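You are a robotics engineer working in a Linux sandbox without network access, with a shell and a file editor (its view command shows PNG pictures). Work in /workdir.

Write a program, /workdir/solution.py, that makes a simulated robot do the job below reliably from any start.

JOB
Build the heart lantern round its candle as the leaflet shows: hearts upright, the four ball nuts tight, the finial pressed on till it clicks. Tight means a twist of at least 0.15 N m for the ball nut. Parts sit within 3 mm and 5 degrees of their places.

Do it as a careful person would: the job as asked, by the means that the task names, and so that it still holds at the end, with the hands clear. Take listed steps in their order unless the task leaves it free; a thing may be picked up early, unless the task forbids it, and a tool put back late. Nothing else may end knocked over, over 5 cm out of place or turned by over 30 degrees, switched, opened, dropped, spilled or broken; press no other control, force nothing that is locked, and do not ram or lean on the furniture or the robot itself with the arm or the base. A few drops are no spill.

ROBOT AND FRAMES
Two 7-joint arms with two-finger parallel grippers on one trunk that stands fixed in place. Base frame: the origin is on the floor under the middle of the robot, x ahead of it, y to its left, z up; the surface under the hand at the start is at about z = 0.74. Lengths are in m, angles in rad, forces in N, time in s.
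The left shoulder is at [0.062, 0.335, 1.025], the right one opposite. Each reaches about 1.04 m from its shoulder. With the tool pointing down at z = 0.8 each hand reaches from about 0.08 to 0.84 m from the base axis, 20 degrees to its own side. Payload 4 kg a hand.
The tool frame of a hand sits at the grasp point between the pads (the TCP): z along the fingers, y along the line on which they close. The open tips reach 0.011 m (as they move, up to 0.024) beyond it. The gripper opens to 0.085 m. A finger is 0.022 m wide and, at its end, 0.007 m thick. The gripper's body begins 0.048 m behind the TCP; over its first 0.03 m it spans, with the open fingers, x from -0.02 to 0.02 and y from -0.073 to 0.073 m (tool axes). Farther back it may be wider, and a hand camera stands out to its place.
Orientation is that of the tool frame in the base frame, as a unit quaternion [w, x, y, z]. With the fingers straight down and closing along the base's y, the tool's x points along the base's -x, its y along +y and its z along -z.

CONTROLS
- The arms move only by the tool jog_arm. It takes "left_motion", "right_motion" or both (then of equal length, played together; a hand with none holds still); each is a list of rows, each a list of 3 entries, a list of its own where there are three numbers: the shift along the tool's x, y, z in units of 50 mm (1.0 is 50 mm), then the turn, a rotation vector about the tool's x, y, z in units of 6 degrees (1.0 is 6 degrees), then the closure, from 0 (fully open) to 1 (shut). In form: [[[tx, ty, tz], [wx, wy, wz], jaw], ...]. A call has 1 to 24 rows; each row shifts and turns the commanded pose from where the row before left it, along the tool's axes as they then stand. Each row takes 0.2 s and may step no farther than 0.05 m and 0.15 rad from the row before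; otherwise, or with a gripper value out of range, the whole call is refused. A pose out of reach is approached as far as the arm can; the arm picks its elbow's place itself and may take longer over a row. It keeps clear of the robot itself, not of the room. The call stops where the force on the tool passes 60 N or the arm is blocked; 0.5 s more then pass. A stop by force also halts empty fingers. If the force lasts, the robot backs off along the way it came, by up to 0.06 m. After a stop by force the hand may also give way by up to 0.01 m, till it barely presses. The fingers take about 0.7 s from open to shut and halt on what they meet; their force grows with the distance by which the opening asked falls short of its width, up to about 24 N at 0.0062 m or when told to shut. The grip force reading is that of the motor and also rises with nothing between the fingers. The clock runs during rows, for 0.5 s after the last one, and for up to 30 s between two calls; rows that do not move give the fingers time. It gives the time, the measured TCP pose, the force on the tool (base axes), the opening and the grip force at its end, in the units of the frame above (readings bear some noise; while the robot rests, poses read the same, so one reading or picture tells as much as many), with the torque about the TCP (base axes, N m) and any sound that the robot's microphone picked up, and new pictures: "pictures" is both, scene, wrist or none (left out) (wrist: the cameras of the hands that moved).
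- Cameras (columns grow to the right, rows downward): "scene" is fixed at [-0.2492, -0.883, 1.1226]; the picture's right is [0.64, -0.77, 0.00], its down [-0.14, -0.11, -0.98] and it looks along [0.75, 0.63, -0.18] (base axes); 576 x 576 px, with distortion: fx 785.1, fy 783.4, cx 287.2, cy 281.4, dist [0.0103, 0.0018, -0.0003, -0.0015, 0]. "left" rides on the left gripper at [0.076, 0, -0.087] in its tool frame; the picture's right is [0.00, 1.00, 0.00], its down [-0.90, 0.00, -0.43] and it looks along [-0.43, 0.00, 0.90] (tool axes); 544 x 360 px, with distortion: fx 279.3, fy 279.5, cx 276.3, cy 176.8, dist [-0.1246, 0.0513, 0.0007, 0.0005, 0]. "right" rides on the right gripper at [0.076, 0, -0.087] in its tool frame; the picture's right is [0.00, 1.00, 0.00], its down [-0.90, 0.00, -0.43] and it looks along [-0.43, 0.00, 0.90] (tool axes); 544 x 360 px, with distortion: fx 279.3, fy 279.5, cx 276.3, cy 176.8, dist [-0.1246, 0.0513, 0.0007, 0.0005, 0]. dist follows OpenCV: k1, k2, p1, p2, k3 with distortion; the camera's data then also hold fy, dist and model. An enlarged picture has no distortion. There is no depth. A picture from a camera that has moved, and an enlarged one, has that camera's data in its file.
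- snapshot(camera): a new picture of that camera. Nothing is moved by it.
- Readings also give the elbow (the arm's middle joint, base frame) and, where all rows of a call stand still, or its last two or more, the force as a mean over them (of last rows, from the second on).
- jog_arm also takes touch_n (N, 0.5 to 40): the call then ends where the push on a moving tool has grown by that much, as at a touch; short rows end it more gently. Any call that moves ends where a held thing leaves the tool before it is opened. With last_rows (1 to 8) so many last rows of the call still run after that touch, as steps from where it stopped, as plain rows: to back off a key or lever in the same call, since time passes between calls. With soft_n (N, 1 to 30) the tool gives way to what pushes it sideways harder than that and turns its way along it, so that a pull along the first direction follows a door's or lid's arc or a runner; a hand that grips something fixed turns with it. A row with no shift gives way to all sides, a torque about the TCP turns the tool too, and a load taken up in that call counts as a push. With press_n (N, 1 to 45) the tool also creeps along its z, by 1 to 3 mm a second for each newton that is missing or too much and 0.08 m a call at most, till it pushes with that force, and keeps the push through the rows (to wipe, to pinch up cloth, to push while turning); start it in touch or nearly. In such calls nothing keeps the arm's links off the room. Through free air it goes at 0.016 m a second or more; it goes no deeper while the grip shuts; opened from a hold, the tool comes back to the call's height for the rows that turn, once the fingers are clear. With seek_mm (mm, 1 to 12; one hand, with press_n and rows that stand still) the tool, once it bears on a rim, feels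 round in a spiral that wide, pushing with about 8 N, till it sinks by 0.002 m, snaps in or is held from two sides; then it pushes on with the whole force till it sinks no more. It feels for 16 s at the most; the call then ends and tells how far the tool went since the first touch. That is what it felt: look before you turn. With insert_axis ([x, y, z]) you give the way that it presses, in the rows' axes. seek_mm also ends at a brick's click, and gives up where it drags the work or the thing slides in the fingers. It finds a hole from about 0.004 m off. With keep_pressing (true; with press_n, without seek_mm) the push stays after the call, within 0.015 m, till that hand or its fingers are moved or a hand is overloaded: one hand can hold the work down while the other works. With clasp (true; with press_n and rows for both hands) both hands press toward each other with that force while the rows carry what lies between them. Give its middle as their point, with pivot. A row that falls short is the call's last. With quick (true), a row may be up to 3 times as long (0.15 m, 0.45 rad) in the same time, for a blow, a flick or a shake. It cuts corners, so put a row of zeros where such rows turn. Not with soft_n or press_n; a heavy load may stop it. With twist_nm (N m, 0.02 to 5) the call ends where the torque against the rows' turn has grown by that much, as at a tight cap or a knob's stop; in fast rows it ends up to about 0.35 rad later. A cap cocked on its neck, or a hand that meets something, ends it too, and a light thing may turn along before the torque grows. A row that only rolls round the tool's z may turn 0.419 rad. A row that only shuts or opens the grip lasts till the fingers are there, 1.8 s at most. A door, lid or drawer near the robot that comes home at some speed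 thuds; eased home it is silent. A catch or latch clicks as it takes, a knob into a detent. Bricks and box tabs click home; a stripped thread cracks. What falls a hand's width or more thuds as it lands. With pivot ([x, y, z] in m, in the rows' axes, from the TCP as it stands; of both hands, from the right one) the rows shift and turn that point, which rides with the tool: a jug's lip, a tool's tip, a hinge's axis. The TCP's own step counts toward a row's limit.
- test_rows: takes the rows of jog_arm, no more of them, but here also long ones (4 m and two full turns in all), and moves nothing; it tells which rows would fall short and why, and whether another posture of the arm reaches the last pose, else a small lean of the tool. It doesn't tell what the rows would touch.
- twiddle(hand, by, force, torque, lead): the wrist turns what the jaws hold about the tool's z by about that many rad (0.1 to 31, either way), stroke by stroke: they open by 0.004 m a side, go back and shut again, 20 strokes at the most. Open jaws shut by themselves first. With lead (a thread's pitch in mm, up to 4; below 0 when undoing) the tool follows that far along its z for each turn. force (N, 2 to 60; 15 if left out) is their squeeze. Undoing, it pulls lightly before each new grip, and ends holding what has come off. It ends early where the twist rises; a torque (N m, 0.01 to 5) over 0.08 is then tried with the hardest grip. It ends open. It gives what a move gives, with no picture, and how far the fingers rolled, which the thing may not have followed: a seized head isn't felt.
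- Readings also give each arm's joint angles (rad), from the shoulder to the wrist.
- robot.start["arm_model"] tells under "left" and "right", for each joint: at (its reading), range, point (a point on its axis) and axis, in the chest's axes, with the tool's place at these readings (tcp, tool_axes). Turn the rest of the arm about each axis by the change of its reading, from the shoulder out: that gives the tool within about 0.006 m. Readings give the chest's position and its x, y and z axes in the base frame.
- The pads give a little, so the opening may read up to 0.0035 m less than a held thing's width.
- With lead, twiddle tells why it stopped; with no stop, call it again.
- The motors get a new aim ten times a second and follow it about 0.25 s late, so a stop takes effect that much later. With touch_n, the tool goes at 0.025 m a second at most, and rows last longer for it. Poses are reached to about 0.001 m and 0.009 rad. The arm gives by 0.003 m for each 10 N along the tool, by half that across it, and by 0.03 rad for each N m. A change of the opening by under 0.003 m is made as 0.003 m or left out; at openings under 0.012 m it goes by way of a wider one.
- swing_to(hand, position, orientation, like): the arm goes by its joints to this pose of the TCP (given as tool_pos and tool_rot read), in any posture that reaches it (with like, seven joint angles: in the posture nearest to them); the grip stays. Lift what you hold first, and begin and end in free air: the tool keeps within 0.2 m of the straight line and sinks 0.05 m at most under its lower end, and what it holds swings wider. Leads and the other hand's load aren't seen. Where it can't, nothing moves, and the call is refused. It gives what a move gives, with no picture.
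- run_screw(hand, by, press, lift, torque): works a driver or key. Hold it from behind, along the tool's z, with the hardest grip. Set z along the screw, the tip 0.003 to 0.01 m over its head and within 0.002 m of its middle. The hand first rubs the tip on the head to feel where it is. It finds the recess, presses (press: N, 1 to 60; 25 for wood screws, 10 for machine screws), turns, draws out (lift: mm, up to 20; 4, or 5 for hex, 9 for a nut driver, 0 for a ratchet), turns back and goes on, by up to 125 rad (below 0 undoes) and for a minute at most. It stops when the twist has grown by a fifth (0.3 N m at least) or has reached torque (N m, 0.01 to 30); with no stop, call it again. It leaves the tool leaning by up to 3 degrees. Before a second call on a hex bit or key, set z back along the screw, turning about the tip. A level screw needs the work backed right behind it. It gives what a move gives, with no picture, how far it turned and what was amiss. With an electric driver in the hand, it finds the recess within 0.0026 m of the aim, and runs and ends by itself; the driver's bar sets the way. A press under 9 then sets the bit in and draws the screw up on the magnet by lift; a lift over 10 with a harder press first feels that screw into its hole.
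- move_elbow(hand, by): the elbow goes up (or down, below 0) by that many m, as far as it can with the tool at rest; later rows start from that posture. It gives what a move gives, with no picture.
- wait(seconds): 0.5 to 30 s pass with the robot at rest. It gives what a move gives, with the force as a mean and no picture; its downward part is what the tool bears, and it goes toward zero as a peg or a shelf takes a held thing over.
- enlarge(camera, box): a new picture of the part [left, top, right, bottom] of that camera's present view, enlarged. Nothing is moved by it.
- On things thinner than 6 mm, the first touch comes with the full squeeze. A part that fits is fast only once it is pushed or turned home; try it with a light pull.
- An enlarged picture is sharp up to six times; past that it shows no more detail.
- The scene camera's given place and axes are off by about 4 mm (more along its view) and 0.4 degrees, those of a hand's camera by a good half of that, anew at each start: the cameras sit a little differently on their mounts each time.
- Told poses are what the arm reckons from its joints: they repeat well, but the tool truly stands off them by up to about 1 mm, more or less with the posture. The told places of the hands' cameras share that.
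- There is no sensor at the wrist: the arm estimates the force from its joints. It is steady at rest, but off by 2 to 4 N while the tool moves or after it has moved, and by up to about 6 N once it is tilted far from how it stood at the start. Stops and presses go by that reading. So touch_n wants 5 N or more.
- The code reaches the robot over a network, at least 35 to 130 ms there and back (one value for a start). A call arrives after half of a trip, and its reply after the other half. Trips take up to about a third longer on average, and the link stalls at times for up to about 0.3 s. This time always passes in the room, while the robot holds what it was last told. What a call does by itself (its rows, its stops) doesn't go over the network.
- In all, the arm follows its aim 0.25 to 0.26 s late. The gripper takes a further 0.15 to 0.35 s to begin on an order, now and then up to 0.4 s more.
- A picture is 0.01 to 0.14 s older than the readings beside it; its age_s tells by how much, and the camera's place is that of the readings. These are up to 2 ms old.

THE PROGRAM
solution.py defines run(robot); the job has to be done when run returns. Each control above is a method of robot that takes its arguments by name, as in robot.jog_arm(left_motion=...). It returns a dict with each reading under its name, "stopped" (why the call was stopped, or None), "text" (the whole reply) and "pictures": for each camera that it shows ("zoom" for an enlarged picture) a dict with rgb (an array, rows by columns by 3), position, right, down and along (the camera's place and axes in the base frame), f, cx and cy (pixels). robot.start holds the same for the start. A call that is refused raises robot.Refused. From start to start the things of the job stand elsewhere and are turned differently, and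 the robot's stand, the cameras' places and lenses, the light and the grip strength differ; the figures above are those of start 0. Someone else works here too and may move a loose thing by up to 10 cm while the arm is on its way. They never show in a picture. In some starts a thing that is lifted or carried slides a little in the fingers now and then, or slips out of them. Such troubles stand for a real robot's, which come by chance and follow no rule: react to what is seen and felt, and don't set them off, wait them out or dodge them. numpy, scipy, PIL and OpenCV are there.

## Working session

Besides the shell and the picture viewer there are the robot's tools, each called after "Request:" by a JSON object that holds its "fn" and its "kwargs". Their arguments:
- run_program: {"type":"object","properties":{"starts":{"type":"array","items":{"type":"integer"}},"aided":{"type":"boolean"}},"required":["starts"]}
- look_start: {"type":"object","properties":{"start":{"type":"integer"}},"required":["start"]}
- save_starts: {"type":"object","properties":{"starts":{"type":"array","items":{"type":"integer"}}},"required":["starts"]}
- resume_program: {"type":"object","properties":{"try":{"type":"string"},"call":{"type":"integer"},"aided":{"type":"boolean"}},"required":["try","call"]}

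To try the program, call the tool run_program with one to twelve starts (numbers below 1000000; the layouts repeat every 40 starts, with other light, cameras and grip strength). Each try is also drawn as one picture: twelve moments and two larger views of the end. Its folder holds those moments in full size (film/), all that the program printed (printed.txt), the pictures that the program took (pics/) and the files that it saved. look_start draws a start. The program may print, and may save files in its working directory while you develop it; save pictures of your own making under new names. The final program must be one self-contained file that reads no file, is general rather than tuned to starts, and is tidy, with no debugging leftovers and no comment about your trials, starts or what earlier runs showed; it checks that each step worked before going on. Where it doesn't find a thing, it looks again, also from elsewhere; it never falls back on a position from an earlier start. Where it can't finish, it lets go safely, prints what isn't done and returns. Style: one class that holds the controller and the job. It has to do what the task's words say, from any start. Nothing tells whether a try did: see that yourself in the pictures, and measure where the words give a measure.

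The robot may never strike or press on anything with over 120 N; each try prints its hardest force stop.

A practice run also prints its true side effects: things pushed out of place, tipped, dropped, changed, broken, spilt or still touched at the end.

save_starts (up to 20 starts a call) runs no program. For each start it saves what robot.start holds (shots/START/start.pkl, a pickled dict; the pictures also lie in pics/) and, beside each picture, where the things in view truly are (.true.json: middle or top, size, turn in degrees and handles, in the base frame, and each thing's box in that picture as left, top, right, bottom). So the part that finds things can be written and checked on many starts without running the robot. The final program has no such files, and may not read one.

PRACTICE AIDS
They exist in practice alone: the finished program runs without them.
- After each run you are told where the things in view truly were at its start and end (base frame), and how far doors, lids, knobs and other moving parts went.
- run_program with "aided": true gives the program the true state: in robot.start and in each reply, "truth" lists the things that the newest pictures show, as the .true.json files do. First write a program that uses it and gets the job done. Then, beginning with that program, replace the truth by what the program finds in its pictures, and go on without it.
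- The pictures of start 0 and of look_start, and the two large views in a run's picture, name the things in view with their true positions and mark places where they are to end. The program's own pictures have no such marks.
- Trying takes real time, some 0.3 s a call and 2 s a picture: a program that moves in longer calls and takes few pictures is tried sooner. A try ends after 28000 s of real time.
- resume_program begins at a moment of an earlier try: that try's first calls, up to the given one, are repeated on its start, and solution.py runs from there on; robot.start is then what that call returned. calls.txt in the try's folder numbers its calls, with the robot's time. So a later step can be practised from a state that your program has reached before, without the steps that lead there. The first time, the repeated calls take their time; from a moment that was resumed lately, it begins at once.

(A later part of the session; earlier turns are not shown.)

View /workdir/v/a.png

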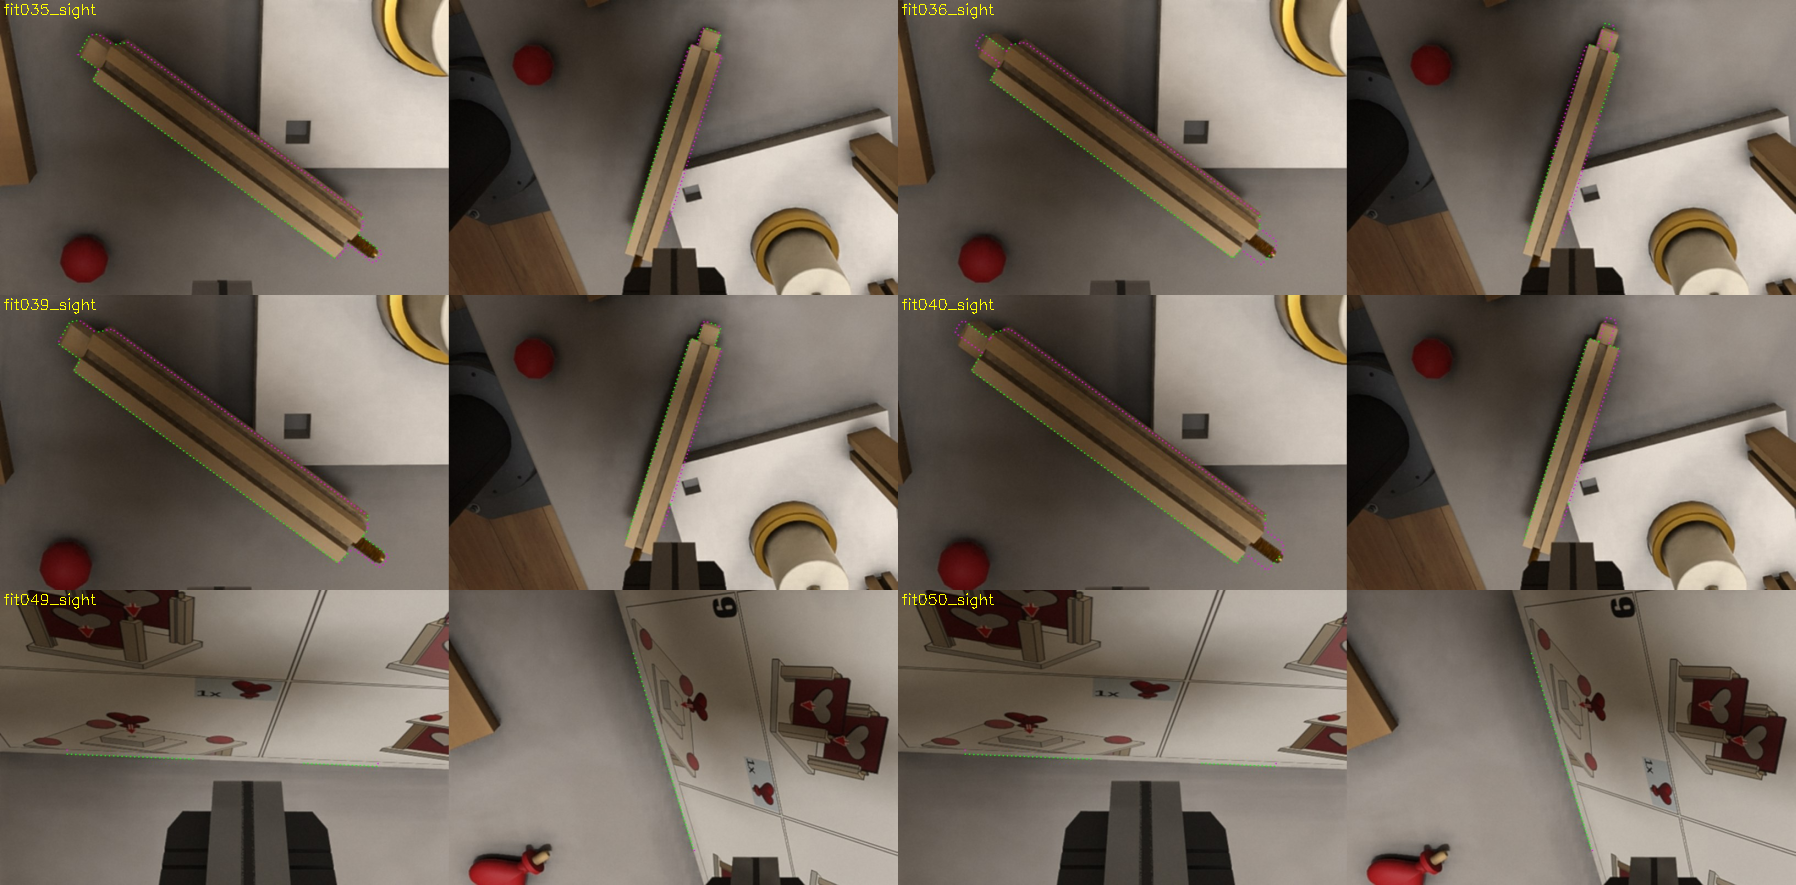

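```bash
cd /workdir && cat src/50_find.py
```

```text
    # ------------------------------------------------------------ finding things

    def all(self, *kinds):
        return [thing for thing in self.things if thing.kind in kinds]

    def one(self, kind):
        return self.all(kind)[0]

    def add(self, kind, seat, on=None):
        """Lists a thing; its seat is its pose on what it stands on, or in the room."""
        pose = on.pose @ seat if on else seat
        self.things.append(SimpleNamespace(kind=kind, pose=pose, seat=seat, on=on, grip=None,
                                           built=None, lost=False))

    def put(self, thing, pose):
        """Notes where a thing is, and with it all that stands on it."""
        thing.pose = pose
        for other in self.things:
            if other.on is thing:
                other.pose = pose @ other.seat

    def surface(self, places):
        """The height of the table, a rack, or the lantern's base or roof under these places."""
        height = np.full(np.shape(places)[:-1], TABLE)
        for thing in self.all("post rack", "panel rack", "base", "roof"):
            if thing.kind.endswith("rack") or thing.built and not thing.lost:
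                half = SOLIDS[thing.kind][0][1]
                local = (np.asarray(places)[..., :2] - thing.pose[:2, 3]) @ thing.pose[:2, :2]
                height = np.maximum(height, (abs(local) < half[:2]).all(-1) * (thing.pose[2, 3] + 2 * half[2]))
        return height

    def find(self, kind, views, low, high, count=1):
        """The poses of up to so many things of a kind that rest in an area."""
        stance, yaws = STANCES.get(kind, frame()), np.array(YAWS.get(kind, [0])) * DEG
        others, rows = self.obstacles(), []
        area = np.stack(np.meshgrid(*np.linspace(low, high, 60).T), -1)
        for level in np.unique(self.surface(area)):
            part = area[self.surface(area) == level]
            places, scores, best = self.search(views, OUTLINES[kind], raised(stance, level), yaws,
                                               part.min(0) - 0.015, part.max(0) + 0.015, others)
            good = (scores > MATCH.get(kind, 0.5)) & (self.surface(places) == level)
            rows.append(np.column_stack([places[good], np.full(good.sum(), level), best[good], scores[good]]))
        rows, poses = np.vstack(rows), []
        while len(poses) < count:
            for pose, solid in others:
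                rows = rows[distance(rows[:, :3] + 0.008 * UP, pose, solid) > 0.003]
            if not len(rows):
                break
            best = rows[rows[:, 4].argmax()]
            poses.append(frame(best[:3], yaw=best[3]) @ stance)
            others = [(poses[-1], solid) for solid in SOLIDS.get(kind, [])]
        return poses

    def hover(self, hand, x, y):
        """Goes high over the table, with the camera straight down."""
        self.travel(hand, downward([x, y, 1.11], np.pi, -25.5 * DEG))

    def sweep(self, attempt):
        """Pictures of the whole table, from other places with each attempt."""
        x, shift = ((0.56, 0), (0.48, -0.07), (0.62, -0.04))[attempt]
        views = []
        for hand, ys in (("right", (-0.36, -0.14)), ("left", (0.44, 0.25, 0.06))):
            self.use(hand)
            for y in ys:
                self.hover(hand, x, y + shift)
                views.append(self.look(hand))
        return views

    def survey(self):
        """Finds the table's edge, the racks, the leaflet and all parts, and sets up the cameras."""
        views = []
        for attempt in range(3):
            views += self.sweep(attempt)
            missing = self.take_stock(views)
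            if not missing:
                break
        else:
            raise Trouble(f"the {missing} wasn't found")
        for hand in HANDS:
            self.calibrate(hand)
        for view in views:
            view.eye = view.told @ self.mount[view.hand]
        for rack in self.all("post rack", "panel rack"):
            self.put(rack, self.fit(views, OUTLINES[rack.kind], rack.pose, (5, 5, 0, 0, 0, 2), reach=0.007,
                                    covers=self.obstacles([rack]))[0])

    def take_stock(self, views):
        """Lists the things in these pictures; gives the first kind that is missing."""
        self.things, self.fixtures = [], []
        edge = self.find("table", views, (0.2, -0.02), (0.55, 0.02))
        if not edge:
            return "table"
        self.front = edge[0][0, 3]
        for kind, low, high in (("panel rack", (self.front + 0.12, -0.6), (0.8, -0.15)),
                                ("post rack", (self.front + 0.12, 0.05), (0.8, 0.55)),
                                ("leaflet", (self.front + 0.385, -0.15), (self.front + 0.47, 0.15))):
            poses = self.find(kind, views, low, high)
            if not poses:
                return kind
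            self.add(kind, poses[0])
        for y in (-0.087, -0.029, 0.029, 0.087):
            self.add("post", frame([0.1, y, 0.003], yaw=np.pi / 2), self.one("post rack"))
        for x, y, colour in ((0.0675, -0.064, "red"), (0.0675, 0.064, "pink"),
                             (0.1225, 0.064, "red"), (0.1225, -0.064, "pink")):
            self.add(colour + " panel", frame([x, y, 0.003], yaw=-np.pi / 2), self.one("panel rack"))
        rack, table = self.one("panel rack").pose[:2, 3], ((self.front, -0.55), (0.9, 0.65))
        for kind, count in (("roof", 1), ("base", 1), ("cup", 1), ("candle", 1), ("finial", 1), ("nut", 4)):
            poses = self.find(kind, views, *((rack - 0.1, rack + 0.1) if kind == "roof" else table), count)
            if len(poses) < count:
                return kind
            for pose in poses:
                self.add(kind, pose)
        self.wall = max(0.54, self.one("post rack").pose[1, 3] + 0.28)
        self.fixtures = [(frame([self.front, 0, TABLE]), block((0, 900), (-900, 900), (-50, 0))),
                         (frame([0, self.wall, TABLE]), block((0, 1200), (0, 200), (0, 900)))]
        return None

    def calibrate(self, hand):
        """Finds how the camera sits on the hand, from views of the base from several sides."""
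        base = self.one("base")
        self.use(hand)
        for _ in range(3):
            views = []
            for yaw, pitch, shift in ((180, -25, (0.07, 0.03)), (100, 0, (0.02, 0.04)), (180, 0, (0.03, -0.04)),
                                      (260, 0, (0.02, -0.04))):
                pose = downward(base.pose[:3, 3] + 0.2 * UP, yaw * DEG, pitch * DEG) @ frame([-shift[0], shift[1], 0])
                while self.slack(hand, pose) < 0:
                    pose[:2, 3] -= 0.02 * self.stretch(hand, pose)[:2]
                self.travel(hand, pose)
                views.append(self.look_at(hand, apply(base.pose, square(80, 18))))
            pose, share = self.fit(views, OUTLINES["base"], base.pose, (5, 5, 0, 0, 0, 3), reach=0.007,
                                   covers=self.obstacles([base]), calibrate=True)
            if share > 0.78:
                base.pose = pose
                return
            self.mount[hand] = np.eye(4)
            self.recover(base)
            self.use(hand)
        raise Trouble(f"the {hand} camera couldn't be set up")

    def locate(self, views, kind, pose, yaws, shifts, cell, covers=None):
        """Which of a pose's turns and shifts matches the pictures best: (score, pose)."""
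        poses = [frame(pose[:3, 3], turn(yaw * DEG * UP) @ pose[:3, :3]) for yaw in yaws]
        scores = self.match(views, outlines_of(kind, pose), poses, shifts, cell, covers)
        liking = scores - 0.002 / cell * np.linalg.norm(shifts, axis=1) * (covers is not None)
        k, j = np.unravel_index(liking.argmax(), scores.shape)
        return scores[k, j], frame(shifts[j]) @ poses[k]

    def spot(self, hand, thing, radius=0.012):
        """Looks closely at a thing where it is thought to be, and notes where it is; gives the picture."""
        outlines, play = outlines_of(thing.kind, thing.pose), play_of(thing.kind, thing.pose)
        top, held = np.vstack(outlines[0][0]), self.held[hand]
        view = self.look_at(hand, apply(thing.pose, top), radius + 0.005)
        covers = self.obstacles([thing])
        if held:
            covers += [(view.tool @ held.grip, solid) for solid in SOLIDS[held.kind]]
        cell = np.clip(np.ptp(top, axis=0).max() / 44, 0.5 * MM, 1.2 * MM)
        score, pose = self.locate([view], thing.kind, thing.pose, np.unique(np.arange(-3, 4) * play[5]),
                                  lattice(*[span(radius, cell)] * 2, [0]), cell, covers)
        pose, share = self.fit([view], outlines, pose, play, reach=2.5 * cell, covers=covers)
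        if min(score, share) < 0.45:
            thing.lost = True
            raise Trouble(f"the {thing.kind} isn't where it was")
        if thing.on and not (thing.built and thing.kind == "post"):
            change = pose @ inverse(thing.pose) if thing.kind == "roof" else frame((pose - thing.pose)[:3, 3])
            self.put(thing.on, change @ thing.on.pose)
        self.put(thing, pose)
        return view

    def landmark(self):
        """The part by which the lantern is found: its base or, once that is on, its roof."""
        return self.one("roof" if self.one("roof").built else "base")

    def free_hand(self, place):
        """The empty hand nearest to a place, with the other one out of its way."""
        hand = min(HANDS, key=lambda hand: abs(self.shoulder[hand][1] - place[1]) + bool(self.held[hand]))
        self.use(hand)
        return hand

    def scan(self, thing, place):
        """Poses round about a place at which a thing may be."""
        kind, hand, views = thing.kind, self.free_hand(place), []
        height = thing.pose[2, 3] if thing.built else TABLE + 0.08 * (kind in LYING)
        for dx, dy in ((-0.05, -0.12), (-0.15, 0), (-0.05, 0.12)):
            self.hover(hand, np.clip(place[0] + dx, 0.42, 0.6), np.clip(place[1] + dy, -0.45, 0.44))
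            views.append(self.look_at(hand, square(160) + [*place, height]))
        places = lattice(*[span(0.18, 0.003)] * 2, [0])
        if thing.built:
            pose = frame([*place, height], thing.pose[:3, :3])
            return [self.locate(views, kind, pose, YAWS[kind], places, 0.003)[1]]
        if kind not in LYING:
            return self.find(kind, views, place - 0.16, place + 0.16)
        places[:, :2] += place
        places[:, 2] = self.surface(places)
        places = np.unique(np.vstack([places, np.minimum(places, [9, 9, TABLE + 0.003])]), axis=0)
        for pose, solid in self.obstacles():
            places = places[distance(places + 0.05 * UP, pose, solid) > 0.006]
        stances = [(frame(), UPRIGHT_YAWS[kind])]
        if kind not in PANELS:
            stances += [(lying(kind, slope * DEG), range(0, 360, 4)) for slope in (0, -14, 14, -35, 35, 60)]
        matches = [self.locate(views, kind, frame([*place, TABLE]) @ stance, yaws, places - [*place, TABLE], 0.003)
                   for stance, yaws in stances]
        poses = [pose for score, pose in sorted(matches, key=lambda match: -match[0])[:2] if score > 0.5]
        return self.fit_red_patch(views, place) + poses if kind in PANELS else poses

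    def confirm(self, kind, pose):
        """Looks closely from three sides at where a thing may be; gives its pose, or None."""
        cloud, views = apply(pose, skin(kind)), []
        x, y, _ = cloud.mean(0)
        hand, covers = self.free_hand((x, y)), self.obstacles()
        place = [max(x, 0.35), y, max(cloud[:, 2].max() + 0.11, 0.95)]
        for swing in (-1.3, 0, 1.3):
            self.approach(hand, downward(place, np.pi + swing) @ frame([0.02, 0, 0]))
            views.append(self.look_at(hand, cloud, 0.012))
        if fallen(kind, pose):
            middle = middle_of(kind, pose)
            if kind in PANELS:
                starts, play = self.fit_red_patch(views, (x, y)), (5, 5, 5, 4, 4, 4)
            else:
                starts, play = [middle @ np.diag([-1, 1, -1, 1]) @ inverse(middle) @ pose], (5, 5, 5, 7, 4, 0)
            pose, share = max((self.fit(views, FALLEN[kind], start, play, middle_of(kind, start), 0.008, covers)
                               for start in (pose, *starts)), key=lambda fit: fit[1])
        else:
            pose, play = frame(pose[:3, 3], yaw=yaw_of(pose)) if kind in LYING else pose, play_of(kind, pose)
            yaws = np.add.outer(np.arange(-3, 4) * play[5], (0, 90, 180, 270) if kind == "post" else 0)
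            score, pose = self.locate(views, kind, pose, np.unique(yaws),
                                      lattice(*[span(0.007, MM)] * 2, span(0.012, 2 * MM)), MM, covers)
            pose, share = self.fit(views, OUTLINES[kind], pose, play + (0, 0, 3, 0, 0, 0), reach=0.003, covers=covers)
            sink = self.surface(pose[:3, 3]) + (STANCES.get(kind, frame()) - pose)[2, 3]
            pose, share = raised(pose, sink * (abs(sink) < 0.004)), min(score, share)
        twin = any(gap(other.pose, pose)[0] < 0.012 for other in self.things
                   if SOLIDS[other.kind] is SOLIDS[kind] and not other.lost)
        if share < (0.65 if fallen(kind, pose) else 0.5) or twin:
            return None
        return self.face_up(views, kind, pose) if kind in PANELS else pose

    def hunt(self, thing):
        """The pose of a lost thing; it is looked for round about, and then all over the table."""
        last = thing.pose[:2, 3]
        places = sorted(lattice(self.front + np.array([0.1, 0.32]), span(0.44, 0.22)),
                        key=lambda place: np.linalg.norm(place - last))
        for place in [last, *places]:
            for guess in self.scan(thing, place):
                if (pose := self.confirm(thing.kind, guess)) is not None:
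                    return pose
        raise Stuck(f"the {thing.kind} wasn't found again")

    def recover(self, thing):
        """Finds a thing again. What has come out of the lantern has to be built in anew."""
        whole = thing is self.landmark() or thing.kind == "base"
        if thing.built and not whole:
            self.recover(self.landmark())
        thing.lost = True
        pose = self.confirm(thing.kind, thing.pose) if thing.built else None
        if thing.built and whole:
            self.put(self.one("base"), (self.hunt(thing) if pose is None else pose)
                     @ inverse(thing.pose) @ self.one("base").pose)
        elif pose is None:
            self.done = [step for step in self.done if step != thing.built]
            thing.on, thing.built = None, None
            self.put(thing, self.hunt(thing))
        thing.lost = False
```

```bash
cd /workdir && cat src/40_vision.py
```

```text
    # ------------------------------------------------------------ pictures

    def view_of(self, hand, picture):
        axes = np.column_stack([picture["right"], picture["down"], picture["along"]])
        told = frame(picture["position"], Rotation.from_matrix(axes).as_matrix())
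        return SimpleNamespace(
            hand=hand, rgb=np.asarray(picture["rgb"], np.float32), told=told, eye=told @ self.mount[hand],
            tool=told @ inverse(CAMERA), width=self.width(hand), layers={},
            focus=np.array([picture["f"], picture.get("fy", picture["f"])]),
            middle=np.array([picture["cx"], picture["cy"]]), bend=np.array(picture.get("dist", [0] * 5)))

    def heed(self, view):
        """A picture tells the tool's place more finely than the readings; the aim is drawn toward it."""
        hand = view.hand
        self.seen[hand] = view.tool
        self.bias[hand] = view.tool[:3, 3] - self.reading[hand + "_tool_pos"]
        shift, spin = gap(self.aim[hand], view.tool)
        self.aim[hand] = blend(self.aim[hand], view.tool, 1 if shift > 1.5 * MM or spin > DEG else 0.3)
        return view

    def look(self, hand):
        return self.heed(self.view_of(hand, self.call("snapshot", camera=hand)["pictures"][hand]))

    def look_at(self, hand, points, margin=0.006):
        """A picture of the hand's camera, enlarged round the points."""
        whole = self.view_of(hand, self.robot.start["pictures"][hand])
        eye = self.tool(hand) @ CAMERA @ self.mount[hand]
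        size = np.array(whole.rgb.shape[1::-1])
        around = np.vstack([points + margin * way for way in (*np.eye(3), *-np.eye(3))])
        pixels = np.clip(self.project(whole, around, eye), 0, size)
        half = np.clip((np.ptp(pixels, axis=0) / size).max(), 1 / 6, 1) * size / 2
        middle = np.clip((pixels.min(0) + pixels.max(0)) / 2, half, size - half)
        box = [int(round(value)) for value in (*(middle - half), *(middle + half))]
        return self.heed(self.view_of(hand, self.call("enlarge", camera=hand, box=box)["pictures"]["zoom"]))

    @staticmethod
    def project(view, points, eye=None, bent=True):
        """The pixels at which points appear, with or without the lens's distortion."""
        local = apply(inverse(view.eye if eye is None else eye), points)
        x, y = np.moveaxis(np.clip(local[..., :2] / np.maximum(local[..., 2:], MM), -3, 3), -1, 0)
        k1, k2, p1, p2, k3 = view.bend * bent
        r2 = x * x + y * y
        gain = 1 + r2 * (k1 + r2 * (k2 + r2 * k3))
        return np.stack([x * gain + 2 * p1 * x * y + p2 * (r2 + 2 * x * x),
                         y * gain + 2 * p2 * x * y + p1 * (r2 + 2 * y * y)], -1) * view.focus + view.middle

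    @staticmethod
    def layers(view, colour):
        if colour not in view.layers:
            view.layers[colour] = [cv2.GaussianBlur(view.rgb @ np.float32(mix), (0, 0), 0.9)
                                   for mix in COLOURS[colour]]
        return view.layers[colour]

    def visible(self, view, points, covers=()):
        """Which points are in the picture, behind neither the fingers nor the given solids."""
        pixels, size = self.project(view, points), np.array(view.rgb.shape[1::-1])
        seen = ((pixels > 3) & (pixels < size - 4)).all(-1)
        for solid in hand_solids(view.width)[6:] + hand_solids(view.width)[:1]:
            seen[seen] = ~shadowed(view.eye[:3, 3], points[seen], view.tool, solid, 1.5 * MM)
        for pose, solid in covers:
            seen[seen] = ~shadowed(view.eye[:3, 3], points[seen], pose, solid, 0.7 * MM)
        return seen

    # ------------------------------------------------------------ fitting outlines to pictures

    def contour(self, view, clouds, pose, covers, spacing):
        """The points of an outline that are in view, their pixels, and the outline's direction in the picture."""
        clouds = [apply(pose, cloud) for cloud in clouds]
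        points, tangents = trace(clouds, [self.project(view, cloud, bent=False) for cloud in clouds], spacing)
        seen = slice(None) if covers is None else self.visible(view, points, covers)
        pixels = self.project(view, points[seen])
        along = self.project(view, (points + tangents)[seen]) - pixels
        return points[seen], pixels, along / np.maximum(np.linalg.norm(along, axis=1), 1e-9)[:, None]

    def edges(self, view, outlines, pose, reach, covers):
        """Looks across the outlines for edges: rows of point, normal, pixel found, scale, strength."""
        rows = [np.zeros((0, 9))]
        for clouds, colour, sense in outlines:
            points, pixels, along = self.contour(view, clouds, pose, covers, 5)
            if not len(points):
                continue
            normals = along[:, ::-1] * [1, -1]
            scale = apply(inverse(view.eye), points)[:, 2] / view.focus[0]
            extent = np.ceil(max(reach / np.median(scale), 2.5))
            steps = np.arange(-extent - 1.5, extent + 1.6, 0.5)
            across = pixels[:, None] + steps[:, None] * normals[:, None]
            profile = np.array([
                sum(map_coordinates(layer, (across + k * along[:, None]).T[::-1], order=1, mode="nearest").T
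                    for k in (-1.5, 0, 1.5)) / 3 for layer in self.layers(view, colour)])
            slope, steps = profile[..., :-4] - profile[..., 4:], steps[2:-2]
            slope = (slope * sense if sense else abs(slope)).max(0)
            peaks = (slope[:, 1:-1] >= slope[:, :-2]) & (slope[:, 1:-1] > slope[:, 2:])
            liking = peaks * np.sqrt(np.maximum(slope[:, 1:-1], 0)) * np.exp(-(steps[1:-1] / extent) ** 2)
            best, row = liking.argmax(1) + 1, np.arange(len(points))
            low, top, high = (slope[row, best + k] for k in (-1, 0, 1))
            offset = steps[best] + 0.25 * np.clip((low - high) / np.minimum(low - 2 * top + high, -1e-6), -1, 1)
            rows.append(np.column_stack([apply(inverse(pose), points), normals, pixels + offset[:, None] * normals,
                                         scale, top * (liking.max(1) > 0)]))
        return np.vstack(rows)

    def fit(self, views, outlines, pose, play, pivot=None, reach=0.004, covers=(), calibrate=False):
        """Fits outlines to pictures. play is how far (mm, degrees) the pose may be off along and about
        the pivot's axes. Gives the pose and the share of the outline in view that was found."""
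        pivot = frame(pose[:3, 3]) if pivot is None else pivot
        play = np.r_[play, [2.5, 2.5, 2.5, 0.3, 0.3, 0.3] if calibrate else [0] * 6] * np.repeat([MM, DEG] * 2, 3)
        free, relative = play > 0, inverse(pivot) @ pose

        def unpack(values):
            change = np.zeros(12)
            change[free] = values * play[free]
            return pivot @ frame(change[:3], turn(change[3:6])) @ relative, frame(change[6:9], turn(change[9:]))

        def misses(values, found):
            trial, mount = unpack(values)
            return np.concatenate([
                ((self.project(view, apply(trial, rows[:, :3]), view.told @ mount if calibrate else None)
                  - rows[:, 5:7]) * rows[:, 3:5]).sum(1) * rows[:, 7] for view, rows in zip(views, found)])

        def cost(values, found, slop):
            miss = misses(values, found) / slop
            return np.r_[np.sign(miss) * np.sqrt(np.log1p(miss ** 2) * 40 * len(views) / len(miss)), values]

        values = np.zeros(free.sum())
        for extent in np.geomspace(reach, 0.8 * MM, 5):
            rows = [self.edges(view, outlines, pose, extent, covers) for view in views]
            found = [part[part[:, 8] > 5] for part in rows]
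            if sum(map(len, found)) < 8:
                return pose, 0.0
            values = least_squares(cost, values, args=(found, extent / 3), max_nfev=12).x
            pose, mount = unpack(values)
            if calibrate:
                self.mount[views[0].hand] = mount
                for view in views:
                    view.eye = view.told @ mount
        tolerance = np.maximum(0.5 * MM, 0.8 * np.concatenate([part[:, 7] for part in found]))
        return pose, np.sum(abs(misses(values, found)) < tolerance) / sum(map(len, rows))

    def edge_maps(self, view, colour, sense, shrink):
        """For each of 16 directions, where the shrunk picture has an edge that runs that way."""
        slope = steepest([cv2.resize(layer, None, fx=shrink, fy=shrink, interpolation=cv2.INTER_AREA).T
                          for layer in self.layers(view, colour)]).T
        ridge = np.maximum(abs(slope) - 0.8 * cv2.GaussianBlur(abs(slope), (0, 0), 2.5), 0)
        facing = np.sin(np.angle(slope) - np.arange(16)[:, None, None] * np.pi / 8)
        facing = np.maximum(facing * sense if sense else abs(facing), 0)
        maps = np.float32(ridge ** 2 / (ridge ** 2 + 2.5) * facing ** 8)
        return np.array([np.pad(cv2.dilate(layer, np.ones((3, 3))) + 0.2 * layer, 1) / 1.2 for layer in maps])

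    def match(self, views, outlines, poses, shifts, cell, covers=None):
        """How much of the outlines lies within a cell of an edge, in enlarged pictures: for each pose and shift."""
        shifts = np.broadcast_to(np.float32(shifts), (len(poses), *np.shape(shifts)[-2:]))
        scores, weights = np.zeros(shifts.shape[:2]), np.full((len(poses), 1), 1e-9)
        for view in views:
            pixel = np.linalg.norm(view.eye[:3, 3] - poses[0][:3, 3]) / view.focus[0]
            shrink = min(1.5 * pixel / cell, 1)
            lens = np.array([[view.focus[0], 0, view.middle[0] + 0.5], [0, view.focus[1], view.middle[1] + 0.5],
                             [0, 0, 1]]) * [[shrink], [shrink], [1]] @ view.eye[:3, :3].T
            maps = {kind: self.edge_maps(view, *kind, shrink) for kind in {outline[1:] for outline in outlines}}
            for (k, pose), (clouds, *kind) in product(enumerate(poses), outlines):
                points, _, along = self.contour(view, clouds, pose, covers, max(2.5 * cell / pixel, 6))
                way = np.rint(np.arctan2(along[:, 1], along[:, 0]) * 8 / np.pi).astype(int) % 16
                x, y, z = np.float32(lens @ (points - view.eye[:3, 3]).T)[:, None] + np.float32(
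                    lens @ shifts[k].T)[..., None]
                layers = maps[tuple(kind)]
                found = layers[way, np.int32(np.clip(y / z + 1, 0, layers.shape[1] - 1)),
                               np.int32(np.clip(x / z + 1, 0, layers.shape[2] - 1))]
                scores[k] += found.sum(1) / np.sqrt(len(points) + 1)
                weights[k] += len(points) / np.sqrt(len(points) + 1)
        return scores / weights

    def redness(self, view):
        """For each pixel: 1 where it is red, below 0 where it isn't, and 0 on the fingers and on known things."""
        field = np.where(self.layers(view, "red")[0] > 0.12 * view.rgb.sum(-1), 1, -0.5).astype(np.float32)
        known = [(thing.pose, solid) for thing in self.things for solid in SOLIDS[thing.kind]
                 if not (thing.lost or thing.kind.endswith(("rack", "base")))]
        for pose, (middle, half, _) in known + [(view.tool, solid) for solid in hand_solids(view.width)[6:]]:
            points = apply(pose, middle + lattice(*[(-1, 1)] * 3) * (half + 0.003))
            if apply(inverse(view.eye), points)[:, 2].min() > 0.01:
                cv2.fillConvexPoly(field, cv2.convexHull(np.int32(self.project(view, points, bent=False))), 0)
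        return cv2.GaussianBlur(field, (0, 0), 2)

    def fit_red_patch(self, views, place):
        """The pose, if any, near a place at which a panel covers the red that nothing else explains."""
        fields = [self.redness(view) for view in views]
        face = lattice(np.linspace(-47, 47, 10), [0], np.linspace(-61, 61, 12)) * MM

        def loss(values):
            middles, turns = values[:3].T, Rotation.from_rotvec(values[3:].T).as_matrix()
            points = middles[:, None] + face @ turns.transpose(0, 2, 1)
            height = points[..., 2] - self.surface(points)
            total = 3000 * np.maximum(-height, 0).mean(1) + 300 * np.maximum(height.min(1) - 0.006, 0)
            for view, field in zip(views, fields):
                sight = view.eye[:3, 3] - middles
                area = abs((sight * turns[:, :, 1]).sum(1)) / np.linalg.norm(sight, axis=1) ** 3
                total -= area * cv2.remap(field, np.float32(self.project(view, points)), None, cv2.INTER_LINEAR).mean(1)
            return total

        bounds = [(at - 0.2, at + 0.2) for at in place] + [(TABLE, TABLE + 0.2)] + [(-2.2, 2.2)] * 3
        best = differential_evolution(loss, bounds, strategy="rand1bin", maxiter=250, popsize=25, tol=0.003,
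                                      mutation=(0.3, 0.8), recombination=0.9, seed=0, polish=False,
                                      updating="deferred", vectorized=True)
        return [frame(best.x[:3], turn(best.x[3:])) @ frame(-0.064 * UP)] if best.fun < -0.5 else []

    def face_up(self, views, kind, pose):
        """Which way round a panel lies within its outline, by its hearts; None if they aren't seen."""
        poses = [pose @ frame(0.064 * (1 - z) * UP, np.diag([x, x * z, z])) for x in (1, -1) for z in (1, -1)]
        fields = [self.redness(view) for view in views]
        sights = apply(inverse(middle_of(kind, pose)), [view.eye[:3, 3] for view in views])
        facing = (sights[:, 1] / np.linalg.norm(sights, axis=1)) ** 4
        red = [np.average([cv2.remap(field, np.float32(self.project(view, apply(pose, HEARTS[kind])))[None], None,
                                     cv2.INTER_LINEAR).mean() for view, field in zip(views, fields)], weights=facing)
               for pose in poses]
        return poses[np.argmin(red)] if min(red) < 0.3 else None

    def search(self, views, outlines, stance, yaws, low, high, covers=(), cell=0.002):
        """Tries outlines, posed as in stance and turned by each yaw, all over a level area.
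        Gives the places, how well each matches, and the best yaw for each."""
        outlines = [([apply(stance, cloud) for cloud in clouds], *rest) for clouds, *rest in outlines
                    if rest[0] == outlines[0][1]]
        traces = [trace(clouds, [cloud[:, :2] / cell for cloud in clouds], 1) for clouds, _, _ in outlines]
        size = int(max(np.hypot(*points[:, :2].T).max() for points, _ in traces) / cell) + 2
        xs, ys = (np.arange(a - size * cell, b + size * cell, cell) for a, b in zip(low, high))
        grid = np.stack(np.meshgrid(xs, ys, [traces[0][0][:, 2].mean()], indexing="ij"), -1)[:, :, 0]
        _, colour, sense = outlines[0]
        field, weight = 0, 0
        for view in views:
            pixels = np.float32(self.project(view, grid))
            seen = cv2.resize(np.float32(self.visible(view, grid[::3, ::3], covers)), grid.shape[1::-1])
            slope = steepest([cv2.GaussianBlur(cv2.remap(layer, pixels, None, cv2.INTER_LINEAR,
                                                         borderMode=cv2.BORDER_REPLICATE), (0, 0), 0.9)
                              for layer in self.layers(view, colour)])
            field = field + seen * abs(slope) / (abs(slope) + 4) * np.exp(1j * np.angle(slope) * (1 if sense else 2))
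            weight = weight + seen
        field = field / np.maximum(weight, 1)
        scores = []
        for yaw in yaws:
            kernel = np.zeros((2 * size + 1,) * 2, complex)
            for (points, tangents), (_, _, sense) in zip(traces, outlines):
                place = (points[:, 0] + 1j * points[:, 1]) * np.exp(1j * yaw) / cell + size * (1 + 1j)
                inward = np.exp(1j * (np.arctan2(tangents[:, 1], tangents[:, 0]) + yaw + np.pi / 2))
                np.add.at(kernel, (np.rint(place.real).astype(int), np.rint(place.imag).astype(int)),
                          inward * sense if sense else inward ** 2)
            kernel /= sum(len(points) for points, _ in traces)
            scores.append(sum(cv2.matchTemplate(np.float32(part(field)), np.float32(part(kernel)), cv2.TM_CCORR)
                              for part in (np.real, np.imag)))
        return grid[size:-size, size:-size, :2], np.max(scores, 0), np.array(yaws)[np.argmax(scores, 0)]
```

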